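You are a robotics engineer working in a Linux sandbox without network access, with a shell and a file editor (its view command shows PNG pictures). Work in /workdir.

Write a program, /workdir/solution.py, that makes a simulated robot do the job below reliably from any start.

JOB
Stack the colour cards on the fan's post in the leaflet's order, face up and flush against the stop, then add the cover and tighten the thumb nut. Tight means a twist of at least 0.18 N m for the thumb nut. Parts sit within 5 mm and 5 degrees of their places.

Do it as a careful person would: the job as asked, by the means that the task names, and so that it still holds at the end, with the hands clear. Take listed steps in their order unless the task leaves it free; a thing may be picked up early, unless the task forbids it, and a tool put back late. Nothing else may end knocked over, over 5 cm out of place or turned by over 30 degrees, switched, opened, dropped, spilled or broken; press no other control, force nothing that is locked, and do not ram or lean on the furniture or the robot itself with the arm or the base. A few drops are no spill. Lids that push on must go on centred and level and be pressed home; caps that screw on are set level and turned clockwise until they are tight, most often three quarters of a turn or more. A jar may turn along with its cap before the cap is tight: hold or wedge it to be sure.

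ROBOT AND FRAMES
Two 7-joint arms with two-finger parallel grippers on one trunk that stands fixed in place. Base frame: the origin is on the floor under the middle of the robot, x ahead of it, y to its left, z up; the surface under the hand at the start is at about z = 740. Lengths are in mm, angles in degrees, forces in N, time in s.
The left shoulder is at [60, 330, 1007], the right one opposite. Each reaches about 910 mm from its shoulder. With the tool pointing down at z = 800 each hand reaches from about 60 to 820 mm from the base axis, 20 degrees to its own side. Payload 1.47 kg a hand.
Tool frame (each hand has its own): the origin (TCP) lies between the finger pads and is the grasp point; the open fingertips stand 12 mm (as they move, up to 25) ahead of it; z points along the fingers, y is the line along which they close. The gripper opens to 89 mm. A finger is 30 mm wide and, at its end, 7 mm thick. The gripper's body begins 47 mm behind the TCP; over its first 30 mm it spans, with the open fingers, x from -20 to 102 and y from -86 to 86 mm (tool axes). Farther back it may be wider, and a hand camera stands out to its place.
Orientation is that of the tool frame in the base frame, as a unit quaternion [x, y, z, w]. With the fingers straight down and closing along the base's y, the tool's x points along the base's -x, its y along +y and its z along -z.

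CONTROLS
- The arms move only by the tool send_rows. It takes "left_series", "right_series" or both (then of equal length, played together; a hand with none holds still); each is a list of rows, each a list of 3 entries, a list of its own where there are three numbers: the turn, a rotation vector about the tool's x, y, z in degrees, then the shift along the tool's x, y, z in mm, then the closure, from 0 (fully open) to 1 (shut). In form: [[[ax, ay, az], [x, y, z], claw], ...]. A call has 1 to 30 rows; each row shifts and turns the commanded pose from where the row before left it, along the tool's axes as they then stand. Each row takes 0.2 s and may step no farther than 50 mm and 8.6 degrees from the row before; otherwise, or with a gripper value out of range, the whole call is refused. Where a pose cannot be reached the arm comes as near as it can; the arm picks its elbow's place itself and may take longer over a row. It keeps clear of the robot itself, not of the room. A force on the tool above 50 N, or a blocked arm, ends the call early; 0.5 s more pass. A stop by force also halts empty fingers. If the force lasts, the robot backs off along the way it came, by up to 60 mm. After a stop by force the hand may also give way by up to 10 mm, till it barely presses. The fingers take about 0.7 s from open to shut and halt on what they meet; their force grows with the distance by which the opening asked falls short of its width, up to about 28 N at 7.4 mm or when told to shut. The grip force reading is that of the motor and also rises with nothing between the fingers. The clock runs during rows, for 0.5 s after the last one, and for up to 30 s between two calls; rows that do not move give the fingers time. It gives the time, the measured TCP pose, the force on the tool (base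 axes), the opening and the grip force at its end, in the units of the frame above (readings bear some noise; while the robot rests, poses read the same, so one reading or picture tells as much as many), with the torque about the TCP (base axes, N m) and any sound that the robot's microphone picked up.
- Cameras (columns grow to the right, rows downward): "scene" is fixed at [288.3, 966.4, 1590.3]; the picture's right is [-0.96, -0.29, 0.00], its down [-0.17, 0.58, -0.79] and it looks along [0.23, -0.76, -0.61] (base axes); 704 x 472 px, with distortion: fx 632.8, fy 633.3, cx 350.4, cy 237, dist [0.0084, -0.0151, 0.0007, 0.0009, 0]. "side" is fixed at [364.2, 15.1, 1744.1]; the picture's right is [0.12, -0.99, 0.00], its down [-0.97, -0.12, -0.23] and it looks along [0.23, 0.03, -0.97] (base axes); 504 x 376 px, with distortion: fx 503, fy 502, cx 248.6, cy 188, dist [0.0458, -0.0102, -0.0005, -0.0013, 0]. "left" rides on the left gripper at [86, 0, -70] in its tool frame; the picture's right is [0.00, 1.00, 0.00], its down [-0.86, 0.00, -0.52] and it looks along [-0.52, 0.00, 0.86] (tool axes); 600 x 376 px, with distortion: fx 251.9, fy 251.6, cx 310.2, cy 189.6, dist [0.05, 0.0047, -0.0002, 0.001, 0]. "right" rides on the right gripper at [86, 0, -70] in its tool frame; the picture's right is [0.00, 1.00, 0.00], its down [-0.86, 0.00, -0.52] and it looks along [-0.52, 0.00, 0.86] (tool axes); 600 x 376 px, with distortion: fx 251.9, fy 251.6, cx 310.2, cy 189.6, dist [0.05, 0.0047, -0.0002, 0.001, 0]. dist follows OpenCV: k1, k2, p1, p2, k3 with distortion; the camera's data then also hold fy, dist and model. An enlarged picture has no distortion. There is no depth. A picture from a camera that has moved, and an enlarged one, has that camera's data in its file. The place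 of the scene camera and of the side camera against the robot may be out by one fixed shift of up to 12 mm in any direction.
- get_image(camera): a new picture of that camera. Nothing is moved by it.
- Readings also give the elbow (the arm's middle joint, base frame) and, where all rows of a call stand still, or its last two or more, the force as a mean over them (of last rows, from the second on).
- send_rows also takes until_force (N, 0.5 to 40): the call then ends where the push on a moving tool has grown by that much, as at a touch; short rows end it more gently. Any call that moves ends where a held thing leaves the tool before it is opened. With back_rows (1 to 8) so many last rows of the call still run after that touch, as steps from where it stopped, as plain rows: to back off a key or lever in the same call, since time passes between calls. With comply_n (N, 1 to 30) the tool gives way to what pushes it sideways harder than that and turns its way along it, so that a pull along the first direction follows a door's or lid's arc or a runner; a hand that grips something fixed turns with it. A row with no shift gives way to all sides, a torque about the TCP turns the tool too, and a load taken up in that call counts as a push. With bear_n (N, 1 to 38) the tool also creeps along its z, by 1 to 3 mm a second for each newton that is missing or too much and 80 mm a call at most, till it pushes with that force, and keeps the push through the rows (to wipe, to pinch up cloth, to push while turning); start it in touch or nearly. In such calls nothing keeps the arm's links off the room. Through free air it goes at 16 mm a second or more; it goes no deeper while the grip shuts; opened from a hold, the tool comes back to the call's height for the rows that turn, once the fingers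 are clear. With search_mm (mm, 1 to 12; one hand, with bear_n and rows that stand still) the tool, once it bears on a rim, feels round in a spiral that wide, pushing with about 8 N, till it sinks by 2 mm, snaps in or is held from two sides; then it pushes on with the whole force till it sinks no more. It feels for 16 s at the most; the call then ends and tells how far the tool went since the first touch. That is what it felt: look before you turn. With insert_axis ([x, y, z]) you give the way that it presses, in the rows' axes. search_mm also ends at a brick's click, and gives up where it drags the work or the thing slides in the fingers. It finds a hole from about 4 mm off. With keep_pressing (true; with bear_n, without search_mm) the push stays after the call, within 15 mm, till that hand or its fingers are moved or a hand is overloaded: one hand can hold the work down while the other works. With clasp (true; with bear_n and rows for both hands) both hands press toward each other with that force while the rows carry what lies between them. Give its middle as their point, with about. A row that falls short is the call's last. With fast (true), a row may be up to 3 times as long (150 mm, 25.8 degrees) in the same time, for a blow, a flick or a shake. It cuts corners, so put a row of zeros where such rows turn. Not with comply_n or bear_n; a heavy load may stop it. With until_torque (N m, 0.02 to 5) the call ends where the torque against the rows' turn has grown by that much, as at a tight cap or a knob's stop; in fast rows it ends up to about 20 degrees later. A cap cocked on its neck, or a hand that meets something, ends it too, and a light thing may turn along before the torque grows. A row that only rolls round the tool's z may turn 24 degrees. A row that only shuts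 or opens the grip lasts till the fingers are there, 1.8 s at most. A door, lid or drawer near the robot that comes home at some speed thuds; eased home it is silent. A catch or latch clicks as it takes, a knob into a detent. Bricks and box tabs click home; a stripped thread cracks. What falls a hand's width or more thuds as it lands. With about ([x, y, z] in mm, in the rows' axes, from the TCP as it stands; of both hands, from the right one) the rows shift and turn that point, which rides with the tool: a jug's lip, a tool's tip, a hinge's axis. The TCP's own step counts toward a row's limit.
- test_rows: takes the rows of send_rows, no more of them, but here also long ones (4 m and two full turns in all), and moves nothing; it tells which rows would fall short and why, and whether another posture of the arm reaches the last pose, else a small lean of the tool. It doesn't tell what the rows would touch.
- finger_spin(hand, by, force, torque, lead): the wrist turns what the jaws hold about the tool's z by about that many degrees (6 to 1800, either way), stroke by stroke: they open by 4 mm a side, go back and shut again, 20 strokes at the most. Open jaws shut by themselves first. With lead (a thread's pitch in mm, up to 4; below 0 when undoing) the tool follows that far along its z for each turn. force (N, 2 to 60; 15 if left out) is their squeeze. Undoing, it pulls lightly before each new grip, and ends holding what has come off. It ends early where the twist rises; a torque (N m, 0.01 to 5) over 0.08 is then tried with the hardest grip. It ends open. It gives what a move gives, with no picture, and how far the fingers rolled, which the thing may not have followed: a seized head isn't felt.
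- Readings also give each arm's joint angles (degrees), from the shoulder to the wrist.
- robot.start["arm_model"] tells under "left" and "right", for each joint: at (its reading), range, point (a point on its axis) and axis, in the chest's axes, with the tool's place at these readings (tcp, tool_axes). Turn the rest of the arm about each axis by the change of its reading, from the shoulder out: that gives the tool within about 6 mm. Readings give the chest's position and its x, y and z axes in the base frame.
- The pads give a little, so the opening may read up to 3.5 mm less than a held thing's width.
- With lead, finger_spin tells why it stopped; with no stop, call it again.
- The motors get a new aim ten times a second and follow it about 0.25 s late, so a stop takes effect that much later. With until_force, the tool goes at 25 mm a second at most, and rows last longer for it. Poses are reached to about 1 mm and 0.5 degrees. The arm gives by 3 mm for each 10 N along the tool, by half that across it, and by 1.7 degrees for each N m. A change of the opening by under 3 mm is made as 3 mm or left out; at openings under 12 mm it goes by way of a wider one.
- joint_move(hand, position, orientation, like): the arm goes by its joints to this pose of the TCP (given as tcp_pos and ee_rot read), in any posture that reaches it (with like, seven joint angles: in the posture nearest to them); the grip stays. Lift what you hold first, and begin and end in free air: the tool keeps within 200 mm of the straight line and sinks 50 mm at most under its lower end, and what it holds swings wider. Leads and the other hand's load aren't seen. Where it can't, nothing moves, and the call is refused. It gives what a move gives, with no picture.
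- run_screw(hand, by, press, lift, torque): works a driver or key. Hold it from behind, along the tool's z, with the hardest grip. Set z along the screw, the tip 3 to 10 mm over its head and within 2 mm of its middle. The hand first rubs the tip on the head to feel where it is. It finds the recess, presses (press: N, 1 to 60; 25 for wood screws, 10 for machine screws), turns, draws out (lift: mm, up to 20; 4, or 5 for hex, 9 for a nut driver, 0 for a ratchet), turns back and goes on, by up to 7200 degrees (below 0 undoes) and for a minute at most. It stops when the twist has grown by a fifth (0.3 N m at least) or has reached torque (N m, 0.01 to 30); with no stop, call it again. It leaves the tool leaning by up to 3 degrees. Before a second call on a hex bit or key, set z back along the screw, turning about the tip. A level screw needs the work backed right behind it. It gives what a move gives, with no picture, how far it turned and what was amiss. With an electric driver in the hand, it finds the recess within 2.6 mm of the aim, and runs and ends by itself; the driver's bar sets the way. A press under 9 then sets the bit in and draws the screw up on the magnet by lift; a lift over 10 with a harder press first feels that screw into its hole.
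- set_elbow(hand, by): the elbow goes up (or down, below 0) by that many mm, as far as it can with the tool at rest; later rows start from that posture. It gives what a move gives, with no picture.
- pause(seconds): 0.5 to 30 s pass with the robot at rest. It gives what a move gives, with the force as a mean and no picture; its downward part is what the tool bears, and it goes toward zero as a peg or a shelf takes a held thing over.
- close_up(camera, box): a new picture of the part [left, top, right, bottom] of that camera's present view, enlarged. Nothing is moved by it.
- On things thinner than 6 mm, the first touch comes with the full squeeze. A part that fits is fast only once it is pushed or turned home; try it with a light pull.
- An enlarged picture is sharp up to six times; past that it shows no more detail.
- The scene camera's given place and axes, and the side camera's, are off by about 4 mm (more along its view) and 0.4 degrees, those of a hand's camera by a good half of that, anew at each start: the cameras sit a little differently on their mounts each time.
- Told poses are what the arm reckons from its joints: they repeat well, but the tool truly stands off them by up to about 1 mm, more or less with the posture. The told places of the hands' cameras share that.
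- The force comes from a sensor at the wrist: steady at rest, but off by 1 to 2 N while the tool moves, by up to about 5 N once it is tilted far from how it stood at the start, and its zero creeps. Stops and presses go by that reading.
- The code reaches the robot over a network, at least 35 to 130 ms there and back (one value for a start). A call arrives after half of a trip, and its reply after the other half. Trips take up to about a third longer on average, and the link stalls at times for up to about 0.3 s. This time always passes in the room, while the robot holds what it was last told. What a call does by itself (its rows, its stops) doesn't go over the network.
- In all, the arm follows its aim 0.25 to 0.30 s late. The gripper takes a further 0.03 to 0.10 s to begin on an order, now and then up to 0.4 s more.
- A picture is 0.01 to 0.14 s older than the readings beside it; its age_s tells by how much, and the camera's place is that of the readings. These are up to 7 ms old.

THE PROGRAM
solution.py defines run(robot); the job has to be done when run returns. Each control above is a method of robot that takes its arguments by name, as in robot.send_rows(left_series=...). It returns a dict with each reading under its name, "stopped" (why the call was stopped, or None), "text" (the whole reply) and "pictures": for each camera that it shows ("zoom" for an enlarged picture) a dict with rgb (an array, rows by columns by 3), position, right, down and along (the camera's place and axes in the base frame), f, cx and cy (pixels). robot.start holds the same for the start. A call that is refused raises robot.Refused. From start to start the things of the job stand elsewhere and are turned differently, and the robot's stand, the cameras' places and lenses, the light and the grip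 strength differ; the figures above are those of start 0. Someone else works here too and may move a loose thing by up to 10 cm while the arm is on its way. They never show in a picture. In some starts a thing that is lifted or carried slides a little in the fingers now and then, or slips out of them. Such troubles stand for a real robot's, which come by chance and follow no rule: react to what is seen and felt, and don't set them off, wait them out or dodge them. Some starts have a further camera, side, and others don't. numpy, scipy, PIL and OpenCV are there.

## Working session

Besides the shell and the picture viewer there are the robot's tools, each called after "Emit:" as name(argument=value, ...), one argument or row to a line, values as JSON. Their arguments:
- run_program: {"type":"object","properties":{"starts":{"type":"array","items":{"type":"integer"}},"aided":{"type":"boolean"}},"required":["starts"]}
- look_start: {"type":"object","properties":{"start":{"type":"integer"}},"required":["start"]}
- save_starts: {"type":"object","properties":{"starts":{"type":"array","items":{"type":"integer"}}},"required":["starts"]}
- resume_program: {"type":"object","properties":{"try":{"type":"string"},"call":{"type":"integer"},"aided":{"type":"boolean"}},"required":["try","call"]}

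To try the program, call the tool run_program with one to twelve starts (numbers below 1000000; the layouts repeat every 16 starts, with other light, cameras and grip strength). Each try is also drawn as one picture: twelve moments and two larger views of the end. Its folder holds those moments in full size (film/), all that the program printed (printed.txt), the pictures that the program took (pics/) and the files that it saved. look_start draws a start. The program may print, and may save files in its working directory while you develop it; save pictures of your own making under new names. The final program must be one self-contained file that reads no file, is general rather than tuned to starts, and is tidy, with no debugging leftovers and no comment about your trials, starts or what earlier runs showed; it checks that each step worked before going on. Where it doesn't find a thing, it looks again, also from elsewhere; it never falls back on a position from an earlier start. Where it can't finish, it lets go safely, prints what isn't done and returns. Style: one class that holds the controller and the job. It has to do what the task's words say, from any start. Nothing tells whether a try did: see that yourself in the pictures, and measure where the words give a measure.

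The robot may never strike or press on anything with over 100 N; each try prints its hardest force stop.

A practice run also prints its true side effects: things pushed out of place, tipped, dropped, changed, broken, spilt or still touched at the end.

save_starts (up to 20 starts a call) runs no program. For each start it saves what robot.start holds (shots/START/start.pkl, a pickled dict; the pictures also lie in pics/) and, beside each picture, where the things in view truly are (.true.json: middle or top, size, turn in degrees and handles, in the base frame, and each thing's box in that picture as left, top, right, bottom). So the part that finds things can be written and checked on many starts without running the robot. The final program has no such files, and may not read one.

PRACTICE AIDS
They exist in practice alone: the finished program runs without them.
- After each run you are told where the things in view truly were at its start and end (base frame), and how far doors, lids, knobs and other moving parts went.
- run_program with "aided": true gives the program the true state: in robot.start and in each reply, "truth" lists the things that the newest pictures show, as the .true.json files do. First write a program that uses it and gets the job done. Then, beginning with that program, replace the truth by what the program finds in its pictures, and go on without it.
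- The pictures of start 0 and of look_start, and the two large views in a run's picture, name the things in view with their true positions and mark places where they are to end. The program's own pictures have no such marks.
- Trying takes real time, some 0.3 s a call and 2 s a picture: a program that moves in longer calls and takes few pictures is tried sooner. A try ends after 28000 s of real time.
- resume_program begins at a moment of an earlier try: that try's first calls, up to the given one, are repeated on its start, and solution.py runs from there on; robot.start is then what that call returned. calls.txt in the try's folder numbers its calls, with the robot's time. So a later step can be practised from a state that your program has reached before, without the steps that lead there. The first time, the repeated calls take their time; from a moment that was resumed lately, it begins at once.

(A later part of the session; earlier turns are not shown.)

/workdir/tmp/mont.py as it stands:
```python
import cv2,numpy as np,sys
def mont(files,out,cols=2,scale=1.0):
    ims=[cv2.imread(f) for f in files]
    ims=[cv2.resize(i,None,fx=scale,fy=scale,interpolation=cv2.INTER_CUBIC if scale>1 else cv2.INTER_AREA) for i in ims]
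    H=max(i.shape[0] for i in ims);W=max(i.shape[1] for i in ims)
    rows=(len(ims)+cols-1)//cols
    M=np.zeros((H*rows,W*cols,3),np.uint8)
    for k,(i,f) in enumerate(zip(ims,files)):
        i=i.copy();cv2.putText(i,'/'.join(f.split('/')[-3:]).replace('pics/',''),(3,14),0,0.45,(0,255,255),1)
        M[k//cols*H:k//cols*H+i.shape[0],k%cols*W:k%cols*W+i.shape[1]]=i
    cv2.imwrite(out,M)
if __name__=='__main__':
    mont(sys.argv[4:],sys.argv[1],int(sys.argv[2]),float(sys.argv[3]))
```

```bash
cd /workdir; cat runs/004_start0/printed.txt | cut -c1-230 | head -70; P=runs/004_start0/pics; ls $P/*.png; python3 tmp/mont.py tmp/b.png 3 1.0 $(ls $P/*.png | grep -v 000_)
```

```text
   3.0 roll         l [ 425.1  183.7 1044.3] yaw 90.2 F [0.1, 0.0, 0.3] M [-0.01, 0.01, -0.01] op 88.7 0.0  
[3.2, -17.7, 16.0, 121.6, 5.1, 75.3, 107.5]
   5.5 go [ 380  420 1000] l [ 379.6  420.2 1000.2] yaw 89.8 F [-0.1, -0.2, 0.2] M [0.03, -0.02, 0.0] op 88.7 0.0  
[-7.0, -28.5, -7.3, 138.0, -3.8, 70.4, 77.5] [-33.8, 324.8, 1289.0]
   7.0 roll         r [ 368.7 -133.  1089.4] yaw 89.7 F [0.3, 0.2, 0.1] M [-0.03, 0.04, 0.0] op 88.7 0.1  
   8.9 go [500 -40 900] r [499.7 -38.5 899.8] yaw 90.5 F [0.0, 0.1, -0.3] M [0.0, 0.0, 0.0] op 88.7 0.0  
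   9.8 still        r [499.4 -38.9 900. ] yaw 90.5 F [0.0, 0.2, -0.1] M [-0.02, 0.0, 0.0] op 88.7 0.0  
  10.6 still        r [499.4 -38.9 900. ] yaw 90.5 F [0.1, 0.1, -0.2] M [-0.01, 0.03, 0.0] op 88.7 0.0  
  11.4 still        r [499.4 -38.9 900. ] yaw 90.5 F [0.4, 0.0, 0.0] M [0.0, 0.06, 0.0] op 88.7 0.1  
  12.3 0.3          r [499.4 -38.9 900. ] yaw 90.5 F [0.1, 0.0, -0.2] M [0.0, 0.02, 0.01] op 88.7 0.0  
  13.2 0.3          r [499.  -37.8 899.9] yaw 90.5 F [-0.1, 0.1, 0.1] M [-0.03, -0.02, 0.01] op 88.7 0.0  
  14.0 0.3          r [499.  -37.9 899.8] yaw 90.5 F [-0.2, 0.0, 0.1] M [0.0, -0.03, 0.0] op 88.7 0.0  
  14.9 0.3          r [499.1 -37.9 899.8] yaw 90.5 F [-0.2, -0.1, 0.1] M [0.0, -0.02, 0.01] op 88.7 0.0  
(735, -30) right hand would fall short: row 6 (row 6: the arm is stretched; short by 17.0 mm and 0.0 degrees; no clear posture reaches the last pose from here; it does with the tool turned by [21.0, -21.0, 0.0] degrees about the b
(735, 20) right hand would fall short: row 6 (row 6: the arm is stretched; short by 42.0 mm and 0.0 degrees; no clear posture reaches the last pose from here; it does with the tool turned by [21.0, -21.0, 0.0] degrees about the ba
(748, -105) every row is in reach
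(630, 120) every row is in reach
(630, 100) every row is in reach
(770, -330) every row is in reach
(785, -330) every row is in reach
(700, -30) every row is in reach
(720, -30) every row is in reach
  17.1 grip 88      r [499.  -37.9 899.8] yaw 90.5 F [-0.4, 0.1, -0.2] M [-0.02, -0.05, 0.0] op 88.7 0.0  
  18.6 go [480 -40 785] r [480.9 -39.7 786.2] yaw 90.0 F [0.2, 0.0, 0.2] M [0.0, 0.02, 0.0] op 88.7 0.1  
  24.0 go [480 -40 760] r [480.6 -39.7 764. ] yaw 90.0 F [-0.4, -0.1, 0.7] M [0.02, -0.02, 0.01] op 88.7 0.1 stopped in row 24 (right hand): the force on the tool changed by as much as was asked; the commanded pose now lies on the
  25.2 still        r [480.8 -39.7 764. ] yaw 90.0 F [-0.1, -0.2, 0.4] M [0.03, 0.0, 0.01] op 88.7 0.0  
  26.5 +0.5         r [480.9 -39.7 764. ] yaw 90.0 F [0.0, -0.2, 0.3] M [0.03, 0.01, 0.01] op 88.7 0.0  
  27.8 +0.5         r [480.9 -39.7 763.8] yaw 90.0 F [-0.6, -0.2, 2.2] M [0.03, -0.14, -0.01] op 88.7 0.3  
  28.9 go [480 -40 800] r [479.6 -40.9 798.9] yaw 90.0 F [-0.2, -0.2, -0.2] M [0.02, -0.02, -0.02] op 88.7 0.0  
  30.3 grip 56      r [479.6 -40.8 799.1] yaw 90.0 F [0.1, 0.0, -0.1] M [0.0, 0.02, 0.0] op 55.9 0.1  
  31.1 go [480 -40 785] r [479.9 -39.9 784.9] yaw 90.0 F [0.0, 0.1, 0.2] M [-0.02, 0.01, 0.0] op 55.9 0.1  
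  34.5 go [480 -40 760] r [480.1 -39.6 773.8] yaw 90.0 F [-0.1, -0.2, 0.3] M [0.02, -0.02, 0.01] op 55.9 0.0 stopped in row 14 (right hand): the force on the tool changed by as much as was asked; the commanded pose now lies on the
  35.8 still        r [480.2 -39.6 773.8] yaw 90.0 F [-0.3, 0.0, 0.2] M [0.0, -0.03, 0.01] op 55.9 0.1  
  37.0 +0.5         r [480.2 -39.6 773.8] yaw 90.0 F [-0.1, 0.1, 0.3] M [-0.01, -0.01, 0.0] op 55.9 0.1  
  38.3 +0.5         r [480.3 -39.6 773.7] yaw 90.0 F [-0.1, -0.3, 2.7] M [-0.02, 0.03, 0.03] op 55.9 0.7  
  39.2 go [480 -40 800] r [479.3 -40.  798.5] yaw 90.0 F [-0.6, -0.2, -0.1] M [0.02, -0.09, 0.0] op 55.9 0.1  
  40.4 grip 38      r [479.7 -39.7 798.9] yaw 90.0 F [-0.2, -0.2, -0.1] M [0.02, -0.03, 0.01] op 38.1 0.1  
  41.3 go [480 -40 785] r [479.8 -40.3 784.8] yaw 90.0 F [-0.1, -0.2, 0.4] M [0.03, -0.01, 0.0] op 38.1 0.1  
  44.1 go [480 -40 760] r [480.2 -40.1 776.4] yaw 90.0 F [0.0, 0.0, 0.3] M [0.01, 0.0, 0.01] op 38.1 0.1 stopped in row 11 (right hand): the force on the tool changed by as much as was asked; the commanded pose now lies on the row
  45.3 still        r [480.2 -40.1 776.4] yaw 90.0 F [-0.1, 0.0, 0.4] M [-0.01, 0.01, 0.0] op 38.1 0.0  
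  46.5 +0.5         r [480.2 -40.1 776.4] yaw 90.0 F [-0.2, -0.1, 0.2] M [0.02, -0.01, 0.01] op 38.1 0.0  
  47.8 +0.5         r [480.3 -40.1 776.3] yaw 90.0 F [-0.5, -0.5, 2.7] M [0.0, 0.01, 0.01] op 38.1 0.3  
  48.8 go [480 -40 800] r [479.4 -40.4 799.3] yaw 90.0 F [-0.3, -0.1, -0.1] M [0.01, -0.04, 0.01] op 38.1 0.0  
  50.0 grip 25      r [479.5 -40.3 799.3] yaw 90.0 F [-0.3, -0.2, 0.2] M [0.03, -0.03, 0.0] op 24.0 0.1  
  50.9 go [480 -40 785] r [480.4 -39.7 785.4] yaw 90.0 F [-0.1, 0.3, 0.2] M [-0.04, -0.01, 0.01] op 24.0 0.1  
  53.6 go [480 -40 760] r [480.2 -39.8 776.8] yaw 90.0 F [-0.2, -0.4, 0.6] M [0.07, -0.02, 0.01] op 24.0 0.1 stopped in row 10 (right hand): the force on the tool changed by as much as was asked; the commanded pose now lies on the
  54.9 still        r [480.2 -39.8 776.8] yaw 90.0 F [-0.3, -0.2, 0.5] M [0.03, -0.02, 0.0] op 24.0 0.1  
  56.2 +0.5         r [480.2 -39.8 776.8] yaw 90.0 F [-0.3, -0.2, 0.3] M [0.03, -0.03, 0.01] op 24.0 0.0  
  57.4 +0.5         r [480.3 -39.8 776.8] yaw 90.0 F [-0.6, -0.4, 2.7] M [-0.01, 0.03, 0.01] op 24.0 0.0  
  58.3 go [480 -40 800] r [479.9 -40.5 798.8] yaw 90.1 F [-0.7, 0.0, -0.1] M [-0.02, -0.09, 0.01] op 24.0 0.0  
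  59.5 go [480 -40 860] r [479.6 -39.7 860.5] yaw 90.0 F [-0.3, -0.1, -0.2] M [0.01, -0.04, 0.0] op 24.0 0.0  
  61.0 grip 56      r [479.8 -39.5 860.6] yaw 89.8 F [-0.2, 0.0, 0.4] M [0.0, -0.03, 0.0] op 55.9 0.0  
  62.8 go [ 554 -195  860] r [ 553.8 -194.3  860.3] yaw 89.8 F [-0.3, -0.4, 0.4] M [0.05, -0.03, 0.0] op 55.9 0.0  
  64.9 go [ 554 -195  781] r [ 553.8 -195.9  780.7] yaw 90.2 F [-0.1, 0.0, 0.2] M [0.0, -0.01, 0.0] op 55.9 0.0  
  67.1 grip 32      r [ 553.5 -195.1  781.3] yaw 90.1 F [-0.3, 0.1, 0.4] M [0.0, -0.03, 0.0] op 40.0 27.6  
      truth blue colour card [554.0, -205.0, 763.0] -90.0 0 [761.0, 765.0]
  68.5 go [ 554 -195  850] r [ 553.7 -196.4  849.6] yaw 90.2 F [0.0, 0.1, -0.1] M [-0.02, 0.0, -0.01] op 40.0 27.8  
      truth blue colour card [554.0, -205.0, 831.0] -90.0 1 [828.0, 834.0]
  71.0 go [580  30 850] r [581.1  30.6 849.6] yaw 90.0 F [-0.3, -0.2, 0.2] M [0.03, -0.03, 0.0] op 40.0 27.6  
  72.1 go [580  30 833] r [579.6  30.1 832.6] yaw 90.0 F [0.1, 0.1, 0.1] M [-0.01, 0.02, 0.0] op 40.0 27.0  
      truth blue colour card [580.0, 21.0, 815.0] -90.0 0 [812.0, 817.0]
  75.6 go [580  30 820] r [579.6  30.2 819.9] yaw 90.0 F [-0.1, 0.0, 0.3] M [0.01, -0.01, 0.0] op 40.0 27.9  
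      truth blue colour card [580.0, 21.0, 802.0] -90.0 0 [799.0, 804.0]
      truth fan back [580.0, 20.0, 779.0] -90.0 0 [752.0, 807.0]
  80.3 go [580  30 770] r [580.3  30.3 785.2] yaw 90.0 F [-0.2, -0.4, 1.3] M [0.07, -0.01, 0.0] op 40.0 27.6 stopped in row 20 (right hand): the force on the tool changed by as much as was asked; the commanded pose now lies on the
      truth blue colour card [580.0, 21.0, 767.0] -90.0 0 [765.0, 770.0]
      truth fan back [580.0, 21.0, 779.0] -90.0 0 [752.0, 807.0]
  82.1 grip 54      r [579.1  29.9 785.2] yaw 90.0 F [-0.5, -0.3, 0.3] M [0.04, -0.05, 0.0] op 53.6 0.1  
      truth blue colour card [580.0, 21.0, 763.0] -90.0 0 [761.0, 765.0]
      truth fan back [580.0, 21.0, 779.0] -90.0 0 [752.0, 807.0]
runs/004_start0/pics/000_left.png
runs/004_start0/pics/000_right.png
runs/004_start0/pics/000_scene.png
runs/004_start0/pics/000_side.png
runs/004_start0/pics/064_right.png
runs/004_start0/pics/066_right.png
runs/004_start0/pics/068_right.png
runs/004_start0/pics/072_right.png
runs/004_start0/pics/073_zoom.png
runs/004_start0/pics/075_right.png
runs/004_start0/pics/078_right.png
runs/004_start0/pics/080_right.png
runs/004_start0/pics/082_right.png
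```

View /workdir/tmp/b.png

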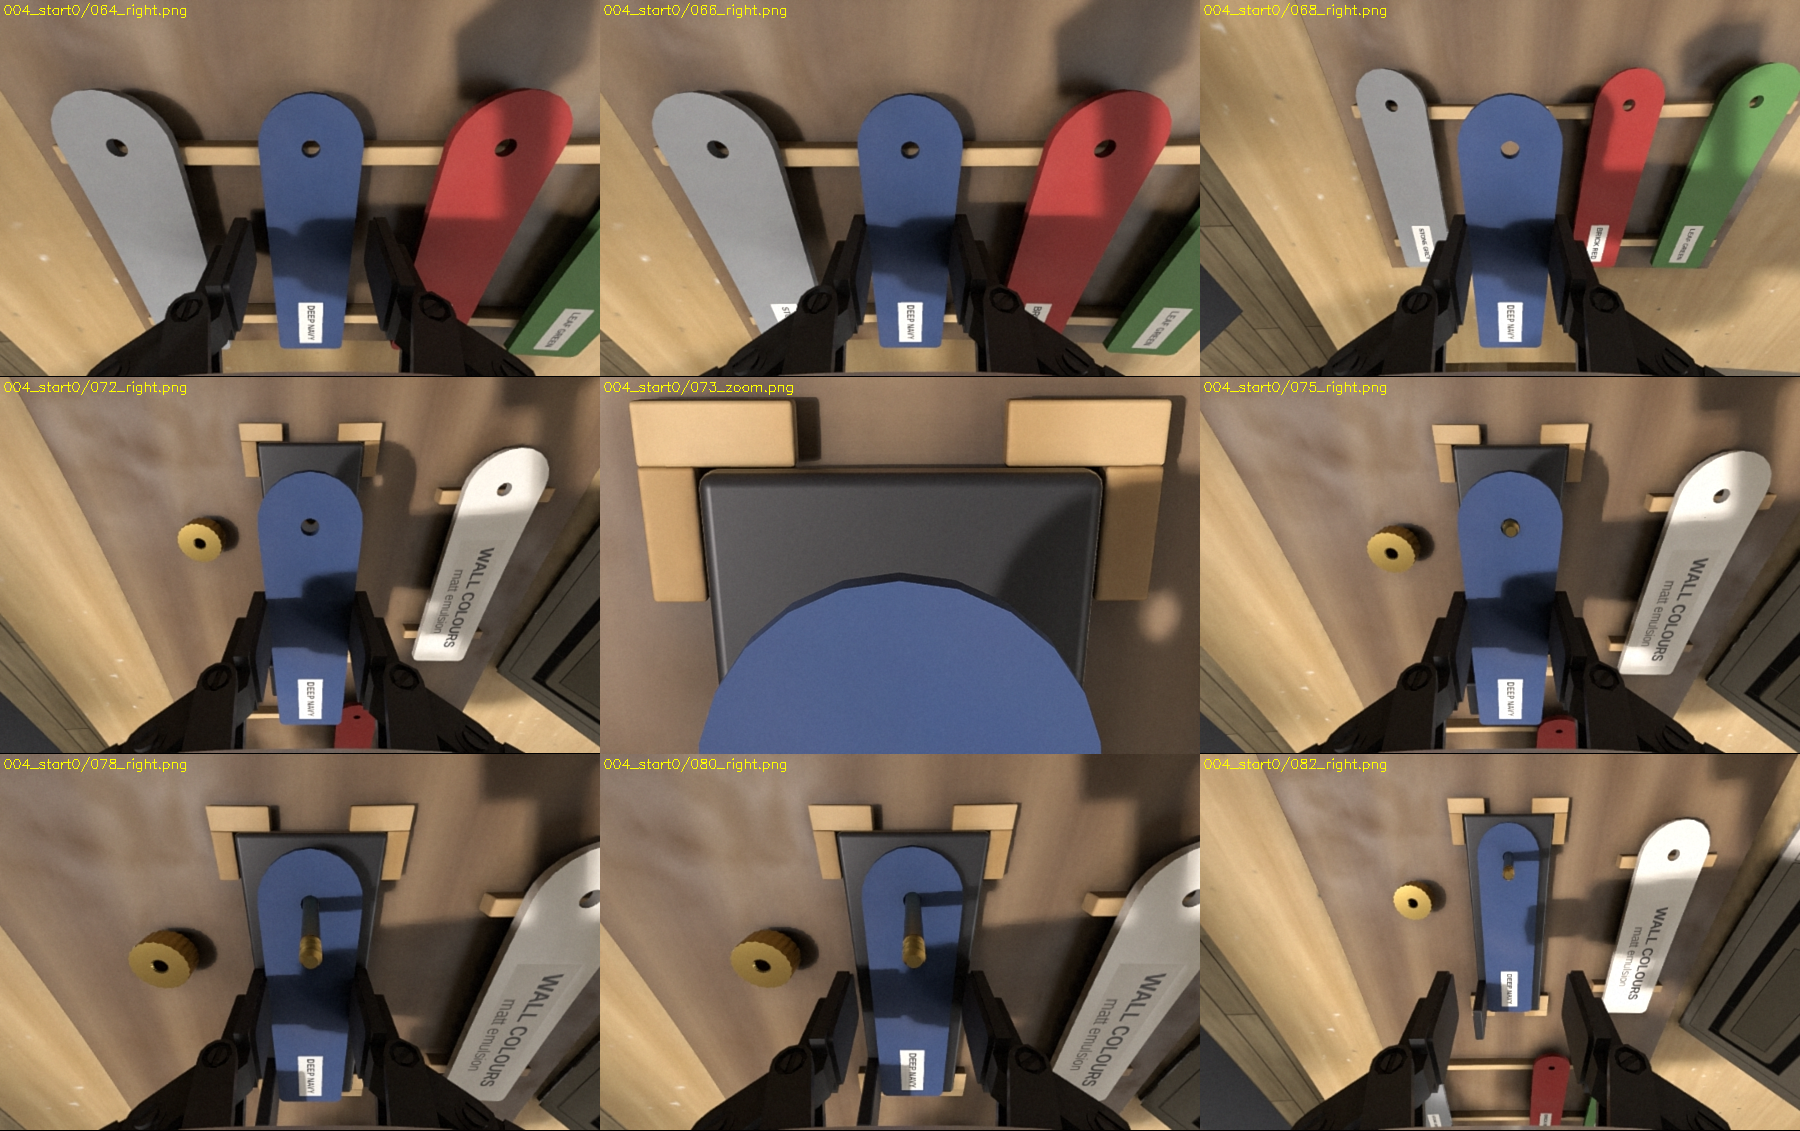

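```bash
cd /workdir; cat > dev/base0.py <<'EOF'
import numpy as np, cv2, pickle
from scipy.spatial.transform import Rotation as Rot

def down(yaw):
    a=np.radians(yaw)
    x=np.array([np.cos(a),np.sin(a),0]); z=np.array([0,0,-1.0])
    return np.column_stack([x,np.cross(z,x),z])
def rot(ax,d): return Rot.from_euler(ax,d,degrees=True).as_matrix()
def claw(mm): return float(np.clip((88.7-mm)/88.7,0,1))
class B:
    def __init__(s,robot):
        s.r=robot; s.st=robot.start; s.c={h:claw(s.st[h+'_opening']) for h in('left','right')}
        s.truth={t['name']:t for t in robot.start.get('truth',[])}
        s.cmd={h:s.pose(h) for h in s.c}
    def pose(s,h): return np.array(s.st[h+'_tcp_pos']),Rot.from_quat(s.st[h+'_ee_rot']).as_matrix()
    def show(s,tag,h,r):
        if h+'_tcp_pos' in r: s.st=r
        extra=[l for l in r['text'].split('\n') if not l.startswith(('left_','right_','chest','time','left joints','right joints','truth','stopped'))]
        p,R=s.pose(h)
        e=Rot.from_matrix(R@s.cmd[h][1].T).as_rotvec(degrees=True)
        print('%6.1f %-10s'%(s.st['time'],tag),h[0],p,'err',np.round(p-s.cmd[h][0],1),np.round(e,1),'F',s.st[h+'_contact_force'],'M',s.st[h+'_moment'],'op',s.st[h+'_opening'],s.st[h+'_grip_force'],(r['stopped'] or '')[:110],extra or '')
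        return r
    def rows(s,h,p,R,step=30):
        p0,R0=s.cmd[h]
        rv=Rot.from_matrix(R0.T@R).as_rotvec(degrees=True)
        n=int(max(1,np.ceil(np.linalg.norm(p-p0)/step),np.ceil(np.linalg.norm(rv)/8)))
        out=[];Rc=R0
        for i in range(n):
            out.append([list(rv/n),list(Rc.T@(p-p0)/n),s.c[h]])
            Rc=Rc@Rot.from_rotvec(rv/n,degrees=True).as_matrix()
        return out
    def go(s,h,p,R=None,step=40,still=0,**k):
        R=s.cmd[h][1] if R is None else R; p=np.array(p,float)
        rows=s.rows(h,p,R,step)+[[[0,0,0],[0,0,0],s.c[h]]]*still
        r=s.r.send_rows(**{h+'_series':rows},**k)
        p0=s.cmd[h][0]
        if r['stopped']:
            u=(p-p0)/np.linalg.norm(p-p0); p=p0+u*(u@(np.array(r[h+'_tcp_pos'])-p0))
        s.cmd[h]=(p,R)
        return s.show('go',h,r)
    def send(s,h,rows,tag='rows',**k):
        p,R=s.cmd[h]
        for a,b in rows:
            p=p+R@np.array(b,float); R=R@Rot.from_rotvec(a,degrees=True).as_matrix()
        s.cmd[h]=(p,R)
        r=s.show(tag,h,s.r.send_rows(**{h+'_series':[[list(map(float,a)),list(map(float,b)),s.c[h]] for a,b in rows]},**k))
        if r['stopped'] or 'bear_n' in k: s.cmd[h]=s.pose(h)
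        return r
    def grip(s,h,mm,n=1):
        s.c[h]=claw(mm); return s.send(h,[([0,0,0],[0,0,0])]*n,'grip %s'%mm)
    def roll(s,h,deg):
        n=int(np.ceil(abs(deg)/23)); return s.send(h,[([0,0,deg/n],[0,0,0])]*n,'roll')
    def pic(s,h,box=None):
        r=s.r.get_image(camera=h) if box is None else s.r.close_up(camera=h,box=box)
        for t in r.get('truth',[]): s.truth[t['name']]=t
        return r
    def tr(s,*names):
        for n in names:
            for k,t in s.truth.items():
                if n in k: print('      truth',k,t.get('centre'),t.get('yaw'),t.get('tilt'),t.get('foot_top_z'))
    def at(s,n):
        return np.array([t['centre'] for k,t in s.truth.items() if n in k and 'shirt' not in k][0])
EOF
cat > dev/e2.py <<'EOF'
def run(robot):
    b=B(robot)
    b.roll('left',-270); b.roll('right',90)
    park={'left':[400,380,930],'right':[400,-340,930]}
    for h in park: b.go(h,park[h],down(90))
    back=b.at('back'); last=None
    for i,n in enumerate(['blue','teal','green','yellow','orange','red','pink','grey','cover']):
        c=b.at(n); h='left' if c[1]>back[1]+50 else 'right'
        if last and last!=h: b.go(last,park[last])
        last=h
        b.c[h]=claw(54)
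        b.go(h,[c[0],c[1]+10,860],down(90)); b.pic(h)
        b.go(h,[c[0],c[1]+10,784],step=20,still=1)
        b.grip(h,32)
        b.go(h,[c[0],c[1]+10,860]); b.pic(h)
        post=back[:2]+[0,60]
        R=down(92); off=R[:2,0]*50
        b.go(h,[*(post-off),860],R)
        b.go(h,[*(post-off),833],still=1)
        b.go(h,[*(post-off),820],step=2,until_force=2)
        z=785.5+4*i
        if z+1<820: b.go(h,[*(post-off),z+1],step=5,until_force=3)
        R=down(90); off=R[:2,0]*50
        b.go(h,[*(post-off),z+1],R)
        b.go(h,[*(post-off),z-3],step=1,until_force=2)
        b.grip(h,50)
        b.go(h,[*(post-off),860]); b.pic(h); b.tr(n,'back')
    h='right'
    c=b.at('nut'); b.c[h]=claw(44)
    b.go(h,[c[0],c[1],860]); b.pic(h)
    b.go(h,[c[0],c[1],780],step=20,still=1); b.pic(h)
    b.grip(h,15); b.pic(h)
    b.go(h,[c[0],c[1],860]); b.pic(h)
    post=b.at('back')[:2]+[0,60]
    b.go(h,[*post,860]); b.pic(h)
    b.go(h,[*post,840],still=1); b.pic(h)
    b.go(h,[*post,825],step=0.7,until_force=3); b.pic(h); b.tr('nut','back')
    for k in range(4):
        r=robot.finger_spin(hand=h,by=720,force=15,torque=0.25,lead=1.0); b.show('spin',h,r); b.cmd[h]=b.pose(h)
        b.pic(h); b.tr('nut','back','cover')
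EOF
cat dev/base0.py dev/e2.py > solution.py
```

```text
(no output)
```

Emit:
run_program(
  starts=[0],
  aided=true,
)

```text
start 0: the program ran to its end; ended at 255 s after 167 calls; force stops 0; side effects: none; picture: runs/005_start0/film.png
truly, at the start (base frame, mm): blue colour card middle [554.0, -205.0, 763.0], turned -90.0 degrees; teal colour card middle [626.0, 245.0, 763.0], turned -90.0 degrees; green colour card middle [698.0, -205.0, 763.0], turned -90.0 degrees; yellow colour card middle [482.0, 245.0, 763.0], turned -90.0 degrees; orange colour card middle [698.0, 245.0, 763.0], turned -90.0 degrees; red colour card middle [626.0, -205.0, 763.0], turned -90.0 degrees; pink colour card middle [554.0, 245.0, 763.0], turned -90.0 degrees; grey colour card middle [482.0, -205.0, 763.0], turned -90.0 degrees; fan cover middle [685.0, 20.0, 763.0], turned -90.0 degrees; thumb nut middle [512.0, 49.0, 759.0], turned -96.0 degrees; fan back middle [580.0, 20.0, 779.0], turned -90.0 degrees; colour fan board middle [590.0, 20.0, 750.0], turned -90.0 degrees
truly, at the end (base frame, mm): blue colour card middle [580.0, 21.0, 763.0], turned -90.0 degrees; teal colour card middle [580.0, 20.0, 767.0], turned -90.0 degrees; green colour card middle [580.0, 21.0, 771.0], turned -90.0 degrees; yellow colour card middle [580.0, 20.0, 775.0], turned -90.0 degrees; orange colour card middle [580.0, 21.0, 778.0], turned -90.0 degrees; red colour card middle [627.0, -205.0, 763.0], turned -90.0 degrees; pink colour card middle [580.0, 21.0, 782.0], turned -90.0 degrees; grey colour card middle [580.0, 21.0, 786.0], turned -90.0 degrees; fan cover middle [580.0, 21.0, 790.0], turned -90.0 degrees; thumb nut middle [601.0, 171.0, 759.0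], turned -148.0 degrees; fan back middle [579.0, 21.0, 779.0], turned -90.0 degrees; colour fan board middle [590.0, 20.0, 750.0], turned -90.0 degrees; grey t-shirt middle [552.0, 548.0, 781.0], its own corners (two of the hem, then the upper outer ends) [[684.0, 547.0, 743.0], [537.0, 524.0, 742.0], [649.0, 653.0, 741.0], [637.0, 482.0, 741.0]], the middle of its top edge [423.0, 573.0, 747.0], 13% lying open; leaflet middle [867.0, 105.0, 873.0], turned -93.0 degrees
0.0  
 203.5 grip 15    r [507.6  48.2 779.7] err [-4.4 -0.8 -0.3] [-0.1  0.1 -0.3] F [-0.6, -0.3, 0.7] M [0.04, -0.1, 0.01] op 25.7 26.9  
 204.7 go         r [507.9  48.  859.2] err [-4.1 -1.  -0.8] [-0.2  0.2 -0.3] F [-0.7, 0.1, -0.2] M [0.0, -0.1, -0.01] op 25.7 27.5  
 206.1 go         r [576.2  79.  858.7] err [-4.8 -1.  -1.3] [-0.2  0.2 -0.3] F [-1.1, -0.3, -0.3] M [0.04, -0.18, -0.02] op 25.7 27.2  
 207.2 go         r [577.2  78.9 839.5] err [-3.8 -1.1 -0.5] [-0.1  0.1 -0.3] F [-0.5, -0.1, 0.1] M [0.01, -0.08, -0.01] op 25.7 27.4  
 210.3 go         r [577.6  79.  834.8] err [-3.4 -1.   0. ] [-0.1  0.1 -0.3] F [-0.5, -0.1, 1.3] M [0.03, -0.09, 0.0] op 25.7 26.6 stopped in row 11 (right hand): the force on the tool changed by as much as was asked; the commanded pose now  
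      truth thumb nut [577.0, 80.0, 814.0] -98.0 1 [807.0, 821.0]
      truth fan back [581.0, 20.0, 779.0] -90.0 0 [752.0, 807.0]
 231.1 spin       r [574.1  85.2 833.9] err [-6.9  5.2 -0.9] [  0.3   0.7 -50.4] F [-0.9, 0.6, 0.7] M [0.13, -0.05, 0.0] op 13.9 28.2 the grip shut on nothing ['fingers rolled: 230.0', 'strokes: 2']
      truth thumb nut [574.0, 87.0, 805.0] 38.0 86 [787.0, 822.0]
      truth fan back [581.0, 20.0, 779.0] -90.0 0 [752.0, 807.0]
      truth fan cover [580.0, 20.0, 790.0] -90.0 0 [788.0, 792.0]
 250.6 spin       r [582.   82.5 834.2] err [ 7.9 -2.7  0.3] [-0.2  0.4 -0.1] F [-0.4, -0.4, 0.5] M [0.06, -0.07, 0.01] op 0.0 22.8 the grip shut on nothing ['fingers rolled: 180.0', 'strokes: 2']
      truth thumb nut [601.0, 171.0, 759.0] -148.0 0 [752.0, 766.0]
      truth fan back [579.0, 21.0, 779.0] -90.0 0 [752.0, 807.0]
      truth fan cover [580.0, 21.0, 790.0] -90.0 0 [788.0, 792.0]
 252.9 spin       r [582.   82.5 834.2] err [0. 0. 0.] [0. 0. 0.] F [-0.4, -0.4, 0.6] M [0.06, -0.07, 0.01] op 0.0 22.8 the jaws are shut, and hold nothing ['fingers rolled: 0.0', 'strokes: 0']
      truth thumb nut [601.0, 171.0, 759.0] -148.0 0 [752.0, 766.0]
      truth fan back [579.0, 21.0, 779.0] -90.0 0 [752.0, 807.0]
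      truth fan cover [580.0, 21.0, 790.0] -90.0 0 [788.0, 792.0]
 255.1 spin       r [582.   82.5 834.2] err [0. 0. 0.] [0. 0. 0.] F [-0.2, -0.3, 0.4] M [0.06, -0.06, 0.01] op 0.0 22.2 the jaws are shut, and hold nothing ['fingers rolled: 0.0', 'strokes: 0']
      truth thumb nut [601.0, 171.0, 759.0] -148.0 0 [752.0, 766.0]
      truth fan back [579.0, 21.0, 779.0] -90.0 0 [752.0, 807.0]
      truth fan cover [580.0, 21.0, 790.0] -90.0 0 [788.0, 792.0]
```

```bash
cd /workdir; cat runs/005_start0/printed.txt | cut -c1-175 | sed 's/stopped in row/SR/; s/(.*hand): the force.*//' | sed -n '1,32p;70,92p'
```

```text
   3.0 roll       l [ 424.8  183.5 1043.9] err [-0.2 -0.2 -0.3] [-0.1 -0.1  0.2] F [-0.1, -0.2, 0.1] M [0.04, 0.0, 0.0] op 88.7 0.0  
   4.5 roll       r [ 368.6 -133.  1089.6] err [ 0.  -0.3  0.1] [-0.1  0.1 -0.1] F [0.1, 0.0, -0.4] M [-0.01, 0.01, 0.0] op 88.7 0.0  
   6.5 go         l [399.5 379.7 929.4] err [-0.5 -0.3 -0.6] [-0.2 -0.1  0. ] F [0.1, -0.4, 0.0] M [0.05, 0.02, 0.0] op 88.7 0.1  
   8.6 go         r [ 399.4 -340.8  929.5] err [-0.6 -0.8 -0.5] [0.1 0.1 0.2] F [0.3, 0.2, 0.2] M [-0.04, 0.03, 0.0] op 88.7 0.0  
  11.2 go         r [ 554.2 -196.   860.2] err [ 0.2 -1.   0.2] [ 0.1  0.1 -0.1] F [0.1, 0.2, -0.1] M [-0.02, 0.02, 0.0] op 54.1 0.1  
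  13.8 go         r [ 553.7 -194.9  784.1] err [-0.3  0.1  0.1] [ 0.1  0.1 -0.1] F [0.0, 0.1, 0.1] M [-0.03, 0.0, 0.01] op 54.1 0.0  
  15.3 grip 32    r [ 553.7 -194.9  784. ] err [-0.3  0.1  0. ] [ 0.1  0.1 -0.1] F [0.1, 0.0, 0.0] M [-0.01, 0.02, 0.01] op 40.0 27.7  
  16.4 go         r [ 553.8 -195.   859.7] err [-0.2  0.  -0.3] [ 0.1  0.1 -0.1] F [-0.1, 0.2, -0.2] M [-0.04, -0.01, 0.0] op 40.0 27.6  
  18.4 go         r [582.6  30.1 859.2] err [ 0.9  0.1 -0.8] [-0.3 -0.  -0.2] F [0.6, 0.3, -0.1] M [-0.05, 0.08, -0.01] op 40.0 28.1  
  19.4 go         r [581.9  29.7 832.3] err [ 0.2 -0.3 -0.7] [-0.3 -0.  -0.2] F [-0.6, 0.1, -0.9] M [-0.01, -0.07, 0.01] op 40.0 27.1  
  21.8 go         r [582.4  30.2 819.7] err [0.7 0.2 0. ] [-0.2 -0.  -0.2] F [-0.1, 0.2, -0.2] M [-0.02, 0.0, 0.01] op 40.0 27.5 SR 7 
  23.9 go         r [582.3  29.8 787.1] err [ 0.6 -0.2  0.6] [-0.2 -0.  -0.2] F [-0.1, -0.3, -0.1] M [0.04, -0.02, 0.01] op 40.0 27.3  
  24.8 go         r [580.9  29.6 787.4] err [ 0.9 -0.4  0.9] [-0.2 -0.2 -0.2] F [-0.1, -0.2, -0.2] M [0.03, -0.01, 0.0] op 40.0 27.3  
  26.4 go         r [580.9  29.8 785.1] err [ 0.9 -0.2  0. ] [-0.2  0.  -0.2] F [-0.1, 0.1, 0.1] M [-0.01, -0.03, 0.0] op 40.0 26.7 SR 4 
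  27.4 grip 50    r [580.9  29.8 785. ] err [ 0.9 -0.2 -0.1] [-0.2  0.  -0.2] F [-0.3, -0.3, 0.2] M [0.04, -0.04, 0.0] op 50.0 0.0  
  28.6 go         r [580.5  30.1 860.3] err [0.5 0.1 0.3] [-0.2 -0.2 -0.2] F [-0.2, 0.1, 0.2] M [-0.01, -0.03, 0.0] op 50.0 0.1  
      truth blue colour card [581.0, 20.0, 763.0] -90.0 0 [761.0, 765.0]
      truth fan back [580.0, 20.0, 779.0] -90.0 0 [752.0, 807.0]
  31.6 go         r [ 399.3 -339.5  930.6] err [-0.7  0.5  0.6] [-0.  -0.2 -0.2] F [0.1, 0.0, 0.1] M [-0.01, 0.03, 0.0] op 50.0 0.0  
  34.4 go         l [625.7 255.  861.4] err [-0.3  0.   1.4] [-0.2 -0.2  0. ] F [-0.2, -0.2, -0.2] M [0.02, -0.04, -0.01] op 54.1 0.0  
  37.0 go         l [625.8 253.8 785.1] err [-0.2 -1.2  1.1] [-0.2 -0.2 -0.1] F [-0.1, 0.0, -0.4] M [0.0, -0.01, -0.01] op 54.1 0.1  
  38.8 grip 32    l [625.8 253.9 784.9] err [-0.2 -1.1  0.9] [-0.2 -0.1 -0.1] F [0.1, -0.1, -0.5] M [0.02, 0.02, -0.01] op 40.0 27.7  
  40.6 go         l [626.  253.8 860.4] err [ 0.  -1.2  0.4] [-0.2 -0.1  0. ] F [0.2, -0.3, -0.1] M [0.04, 0.03, -0.01] op 40.0 27.3  
  42.5 go         l [581.4  30.  860.4] err [-0.3 -0.   0.4] [-0.2 -0.1 -0.1] F [-0.3, 0.3, -0.4] M [-0.02, -0.05, -0.01] op 40.0 27.3  
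  44.4 go         l [581.9  28.4 834.6] err [ 0.2 -1.6  1.6] [-0.3 -0.2 -0.2] F [0.2, -0.1, -0.3] M [0.01, 0.03, 0.0] op 40.0 27.2  
  46.4 go         l [581.6  29.4 820.7] err [-0.1 -0.6  0.7] [-0.3 -0.2 -0.2] F [0.4, -0.3, -0.2] M [0.04, 0.05, -0.01] op 40.0 27.1  
  48.3 go         l [582.1  28.9 791.8] err [ 0.4 -1.1  1.3] [-0.3 -0.2 -0.2] F [0.1, -0.1, -0.4] M [0.02, 0.01, 0.0] op 40.0 27.7  
  49.2 go         l [580.7  28.6 791.5] err [ 0.7 -1.4  1. ] [-0.2 -0.1  0. ] F [0.1, 0.0, -0.2] M [0.01, 0.01, 0.01] op 40.0 27.3  
  50.6 go         l [580.6  28.4 789.7] err [ 0.6 -1.6  0. ] [-0.2 -0.1  0. ] F [0.2, 0.1, 0.1] M [0.01, 0.03, 0.0] op 40.0 27.7 SR 4 
  51.7 grip 50    l [580.6  28.4 789.7] err [ 0.6 -1.6  0. ] [-0.2 -0.1  0. ] F [0.2, 0.0, -0.2] M [0.01, 0.03, 0.0] op 50.0 0.1  
  52.7 go         l [579.5  29.  859. ] err [-0.5 -1.  -1. ] [-0.2  0.   0. ] F [-0.2, -0.2, -0.8] M [0.03, -0.03, 0.0] op 50.0 0.1  
      truth teal colour card [581.0, 20.0, 767.0] -90.0 0 [765.0, 769.0]
 110.5 go         l [582.3  28.4 819.8] err [ 0.6 -1.6 -0.2] [-0.1 -0.1 -0.2] F [0.0, -0.2, -0.4] M [0.03, 0.0, 0.0] op 40.0 27.1  
 111.5 go         l [582.2  28.6 818.7] err [ 0.5 -1.4  0. ] [-0.2 -0.  -0.2] F [-0.3, 0.3, -0.1] M [-0.04, -0.04, -0.01] op 40.0 27.0 SR 2 
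 112.4 go         l [580.3  28.7 803.4] err [ 0.3 -1.3  0.9] [-0.1 -0.1  0.3] F [0.0, 0.0, 0.0] M [0.02, -0.02, -0.01] op 40.0 27.5  
 114.0 go         l [580.6  28.7 801.1] err [ 0.6 -1.3  0. ] [-0.1 -0.1  0.3] F [0.6, -0.4, 0.1] M [0.04, 0.08, 0.01] op 40.0 27.4 SR 4 
 115.0 grip 50    l [580.5  28.7 801.1] err [ 0.5 -1.3  0. ] [-0.1 -0.1  0.3] F [0.0, -0.2, -0.4] M [0.02, 0.0, 0.01] op 50.0 0.0  
 116.1 go         l [580.3  29.  859.8] err [ 0.3 -1.  -0.2] [-0.1 -0.1  0.3] F [-0.1, 0.1, -0.9] M [0.01, 0.0, 0.01] op 50.0 0.1  
      truth orange colour card [580.0, 20.0, 779.0] -90.0 0 [777.0, 781.0]
      truth fan back [580.0, 20.0, 779.0] -90.0 0 [752.0, 807.0]
 119.0 go         l [399.5 379.  928.6] err [-0.5 -1.  -1.4] [-0.1 -0.2  0.3] F [0.3, 0.0, -0.2] M [0.01, 0.05, 0.0] op 50.0 0.0  
 121.8 go         r [ 626.3 -196.2  862.4] err [ 0.3 -1.2  2.4] [-0.1 -0.1 -0.4] F [-0.5, -0.2, 0.1] M [0.03, -0.07, 0.01] op 54.1 0.0  
 123.7 go         r [ 626.2 -196.3  786.8] err [ 0.2 -1.3  2.8] [-0.2  0.  -0.4] F [-0.7, -0.2, 0.7] M [0.04, -0.1, 0.0] op 54.1 0.0  
 124.7 grip 32    r [ 627.2 -196.3  789.5] err [ 1.2 -1.3  5.5] [-0.  -0.2 -0.4] F [-0.6, -0.5, 4.4] M [0.1, 0.02, -0.01] op 32.0 0.1  
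 126.5 go         r [ 626.2 -195.9  861.8] err [ 0.2 -0.9  1.8] [-0.2  0.  -0.4] F [-0.3, -0.1, 0.5] M [0.02, -0.04, 0.0] op 32.0 0.1  
 129.3 go         r [583.8  27.8 861.2] err [ 2.1 -2.2  1.2] [ 0.   0.  -0.5] F [-0.6, -0.1, 0.5] M [0.02, -0.09, 0.01] op 32.0 0.0  
 131.1 go         r [583.5  29.3 834.8] err [ 1.8 -0.7  1.8] [ 0.   0.  -0.5] F [-0.4, -0.3, 0.4] M [0.04, -0.06, 0.0] op 32.0 0.0  
 133.2 go         r [583.5  28.6 820.8] err [ 1.8 -1.4  0.8] [-0.   0.2 -0.5] F [-0.4, -0.2, 0.3] M [0.01, -0.04, 0.0] op 32.0 0.0  
 134.4 go         r [583.6  29.1 808.4] err [ 1.9 -0.9  1.9] [ 0.   0.  -0.5] F [-0.3, -0.4, 0.3] M [0.04, -0.05, 0.0] op 32.0 0.0  
 135.4 go         r [582.3  29.  808.3] err [ 2.3 -1.   1.8] [ 0.2 -0.  -0.5] F [-0.6, -0.1, 0.6] M [0.02, -0.08, 0.0] op 32.0 0.0  
 137.0 go         r [582.4  29.2 805.5] err [ 2.4 -0.8  0. ] [ 0.1  0.1 -0.5] F [-0.4, -0.2, 1.0] M [0.01, -0.01, 0.0] op 32.0 0.1 SR 4 
 138.1 grip 50    r [582.4  29.2 805.5] err [ 2.4 -0.8  0. ] [ 0.1  0.1 -0.5] F [-0.6, 0.0, 0.5] M [0.0, -0.08, 0.0] op 50.0 0.0  
 139.1 go         r [581.2  29.3 858.9] err [ 1.2 -0.7 -1.1] [ 0.1  0.1 -0.5] F [-0.5, -0.3, 0.1] M [0.04, -0.07, 0.0] op 50.0 0.2  
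      truth red colour card [627.0, -205.0, 763.0] -90.0 0 [761.0, 765.0]
      truth fan back [580.0, 20.0, 779.0] -90.0 0 [752.0, 807.0]
```

```bash
cd /workdir; cat > dev/e3.py <<'EOF'
def run(robot):
    b=B(robot); h='right'
    b.go(h,[580,30,900],down(90))
    def log(tag):
        p,R=b.pose(h); print('@',tag,np.round(b.cmd[h][0],2),np.round(p-b.cmd[h][0],2),b.st[h+'_joint angles'])
    for ax in (0,1):
        for sg in (1,-1):
            for i in range(10):
                d=np.zeros(3); d[ax]=0.25*sg
                b.send(h,[([0,0,0],d)]); log('small')
    for i in range(6):
        b.send(h,[([0,0,0],[0,0,-5]),([0,0,0],[0,0,5])]); log('dither')
    for i in range(8):
        b.send(h,[([0,0,0],[0.25,0,-5]),([0,0,0],[0,0,5])]); log('dither+')
    for i in range(4):
        b.send(h,[([0,0,0],[0,0,-5])]+[([0,0,0],[0,0,1])]*5); log('slow')
    for i in range(12):
        b.send(h,[([0,0,0],[0,0,2])]); log('down')
EOF
cat dev/base0.py dev/e3.py > solution.py
```

```text
(no output)
```

Emit:
run_program(
  starts=[0],
  aided=true,
)

```text
start 0: the program ran to its end; ended at 70 s after 71 calls; force stops 0; side effects: none; picture: runs/006_start0/film.png
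truly, at the start (base frame, mm): blue colour card middle [554.0, -205.0, 763.0], turned -90.0 degrees; teal colour card middle [626.0, 245.0, 763.0], turned -90.0 degrees; green colour card middle [698.0, -205.0, 763.0], turned -90.0 degrees; yellow colour card middle [482.0, 245.0, 763.0], turned -90.0 degrees; orange colour card middle [698.0, 245.0, 763.0], turned -90.0 degrees; red colour card middle [626.0, -205.0, 763.0], turned -90.0 degrees; pink colour card middle [554.0, 245.0, 763.0], turned -90.0 degrees; grey colour card middle [482.0, -205.0, 763.0], turned -90.0 degrees; fan cover middle [685.0, 20.0, 763.0], turned -90.0 degrees; thumb nut middle [512.0, 49.0, 759.0], turned -96.0 degrees; fan back middle [580.0, 20.0, 779.0], turned -90.0 degrees; colour fan board middle [590.0, 20.0, 750.0], turned -90.0 degrees
truly, at the end (base frame, mm): blue colour card middle [554.0, -205.0, 763.0], turned -90.0 degrees; teal colour card middle [626.0, 245.0, 763.0], turned -90.0 degrees; green colour card middle [698.0, -205.0, 763.0], turned -90.0 degrees; yellow colour card middle [482.0, 245.0, 763.0], turned -90.0 degrees; orange colour card middle [698.0, 245.0, 763.0], turned -90.0 degrees; red colour card middle [626.0, -205.0, 763.0], turned -90.0 degrees; pink colour card middle [554.0, 245.0, 763.0], turned -90.0 degrees; grey colour card middle [482.0, -205.0, 763.0], turned -90.0 degrees; fan cover middle [685.0, 20.0, 763.0], turned -90.0 degrees; thumb nut middle [512.0, 49.0, 759.0], turned -96.0 degrees; fan back middle [580.0, 20.0, 779.0], turned -90.0 degrees; colour fan board middle [590.0, 20.0, 750.0], turned -90.0 degrees; leaflet middle [867.0, 105.0, 873.0], turned -93.0 degrees
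8.7 0.2  
@ down [580.  32. 898.] [-0.2 -1.3 -0.1] [52.4, 37.8, -24.9, 78.6, 16.1, 67.0, -64.2]
  61.1 rows       r [579.9  30.6 895.8] err [-0.1 -1.4 -0.2] [-0.1 -0.2  0.1] F [0.0, -0.1, 0.2] M [0.01, 0.01, -0.01] op 88.7 0.1  
@ down [580.  32. 896.] [-0.1 -1.4 -0.2] [52.4, 37.9, -24.8, 78.8, 16.1, 66.7, -64.3]
  62.0 rows       r [579.6  30.8 893.6] err [-0.4 -1.2 -0.4] [-0.1 -0.2  0.1] F [-0.3, 0.0, 0.1] M [-0.01, -0.04, 0.0] op 88.7 0.1  
@ down [580.  32. 894.] [-0.4 -1.2 -0.4] [52.4, 38.0, -24.8, 79.0, 16.1, 66.4, -64.3]
  62.8 rows       r [579.8  30.4 891.6] err [-0.2 -1.6 -0.4] [-0.1 -0.2  0.1] F [-0.1, -0.2, 0.3] M [0.03, -0.01, -0.01] op 88.7 0.0  
@ down [580.  32. 892.] [-0.2 -1.6 -0.4] [52.4, 38.1, -24.7, 79.2, 16.2, 66.1, -64.3]
  63.7 rows       r [579.7  30.7 889.4] err [-0.3 -1.3 -0.6] [-0.1 -0.2  0.1] F [-0.2, 0.0, 0.2] M [0.0, -0.02, 0.01] op 88.7 0.1  
@ down [580.  32. 890.] [-0.3 -1.3 -0.6] [52.4, 38.2, -24.7, 79.4, 16.2, 65.9, -64.3]
  64.6 rows       r [579.8  30.5 887.5] err [-0.2 -1.5 -0.5] [-0.1 -0.2  0.1] F [-0.3, 0.1, 0.4] M [-0.01, -0.03, 0.01] op 88.7 0.1  
@ down [580.  32. 888.] [-0.2 -1.5 -0.5] [52.3, 38.3, -24.6, 79.6, 16.2, 65.6, -64.4]
  65.5 rows       r [579.6  30.7 885.4] err [-0.4 -1.3 -0.6] [-0.1 -0.2  0.1] F [-0.2, 0.2, 0.5] M [-0.03, -0.01, 0.0] op 88.7 0.0  
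@ down [580.  32. 886.] [-0.4 -1.3 -0.6] [52.3, 38.4, -24.5, 79.8, 16.3, 65.3, -64.4]
  66.3 rows       r [579.7  30.5 883.1] err [-0.3 -1.5 -0.9] [-0.1 -0.2  0.1] F [-0.4, 0.0, 0.4] M [0.01, -0.04, 0.0] op 88.7 0.0  
@ down [580.  32. 884.] [-0.3 -1.5 -0.9] [52.3, 38.5, -24.5, 79.9, 16.3, 65.0, -64.4]
  67.2 rows       r [580.   30.7 881.2] err [ 0.  -1.3 -0.8] [-0.1 -0.2  0.1] F [0.3, 0.0, 0.4] M [0.0, 0.04, -0.01] op 88.7 0.1  
@ down [580.  32. 882.] [ 0.  -1.3 -0.8] [52.3, 38.6, -24.4, 80.0, 16.3, 64.8, -64.4]
  68.0 rows       r [580.2  30.8 880.1] err [ 0.2 -1.2  0.1] [-0.1 -0.2  0.1] F [0.3, -0.2, 0.7] M [0.03, 0.04, 0.01] op 88.7 0.1  
@ down [580.  32. 880.] [ 0.2 -1.2  0.1] [52.2, 38.7, -24.4, 80.1, 16.4, 64.6, -64.5]
  68.8 rows       r [580.2  30.6 877.8] err [ 0.2 -1.4 -0.2] [-0.1 -0.2  0.1] F [-0.3, 0.1, 0.4] M [-0.01, -0.03, 0.0] op 88.7 0.0  
@ down [580.  32. 878.] [ 0.2 -1.4 -0.2] [52.2, 38.8, -24.3, 80.3, 16.4, 64.3, -64.5]
  69.7 rows       r [580.   30.8 876.1] err [ 0.  -1.2  0.1] [-0.1 -0.2  0.1] F [-0.1, 0.0, 0.3] M [0.02, 0.0, 0.0] op 88.7 0.1  
@ down [580.  32. 876.] [ 0.  -1.2  0.1] [52.2, 38.9, -24.2, 80.4, 16.4, 64.1, -64.5]
```

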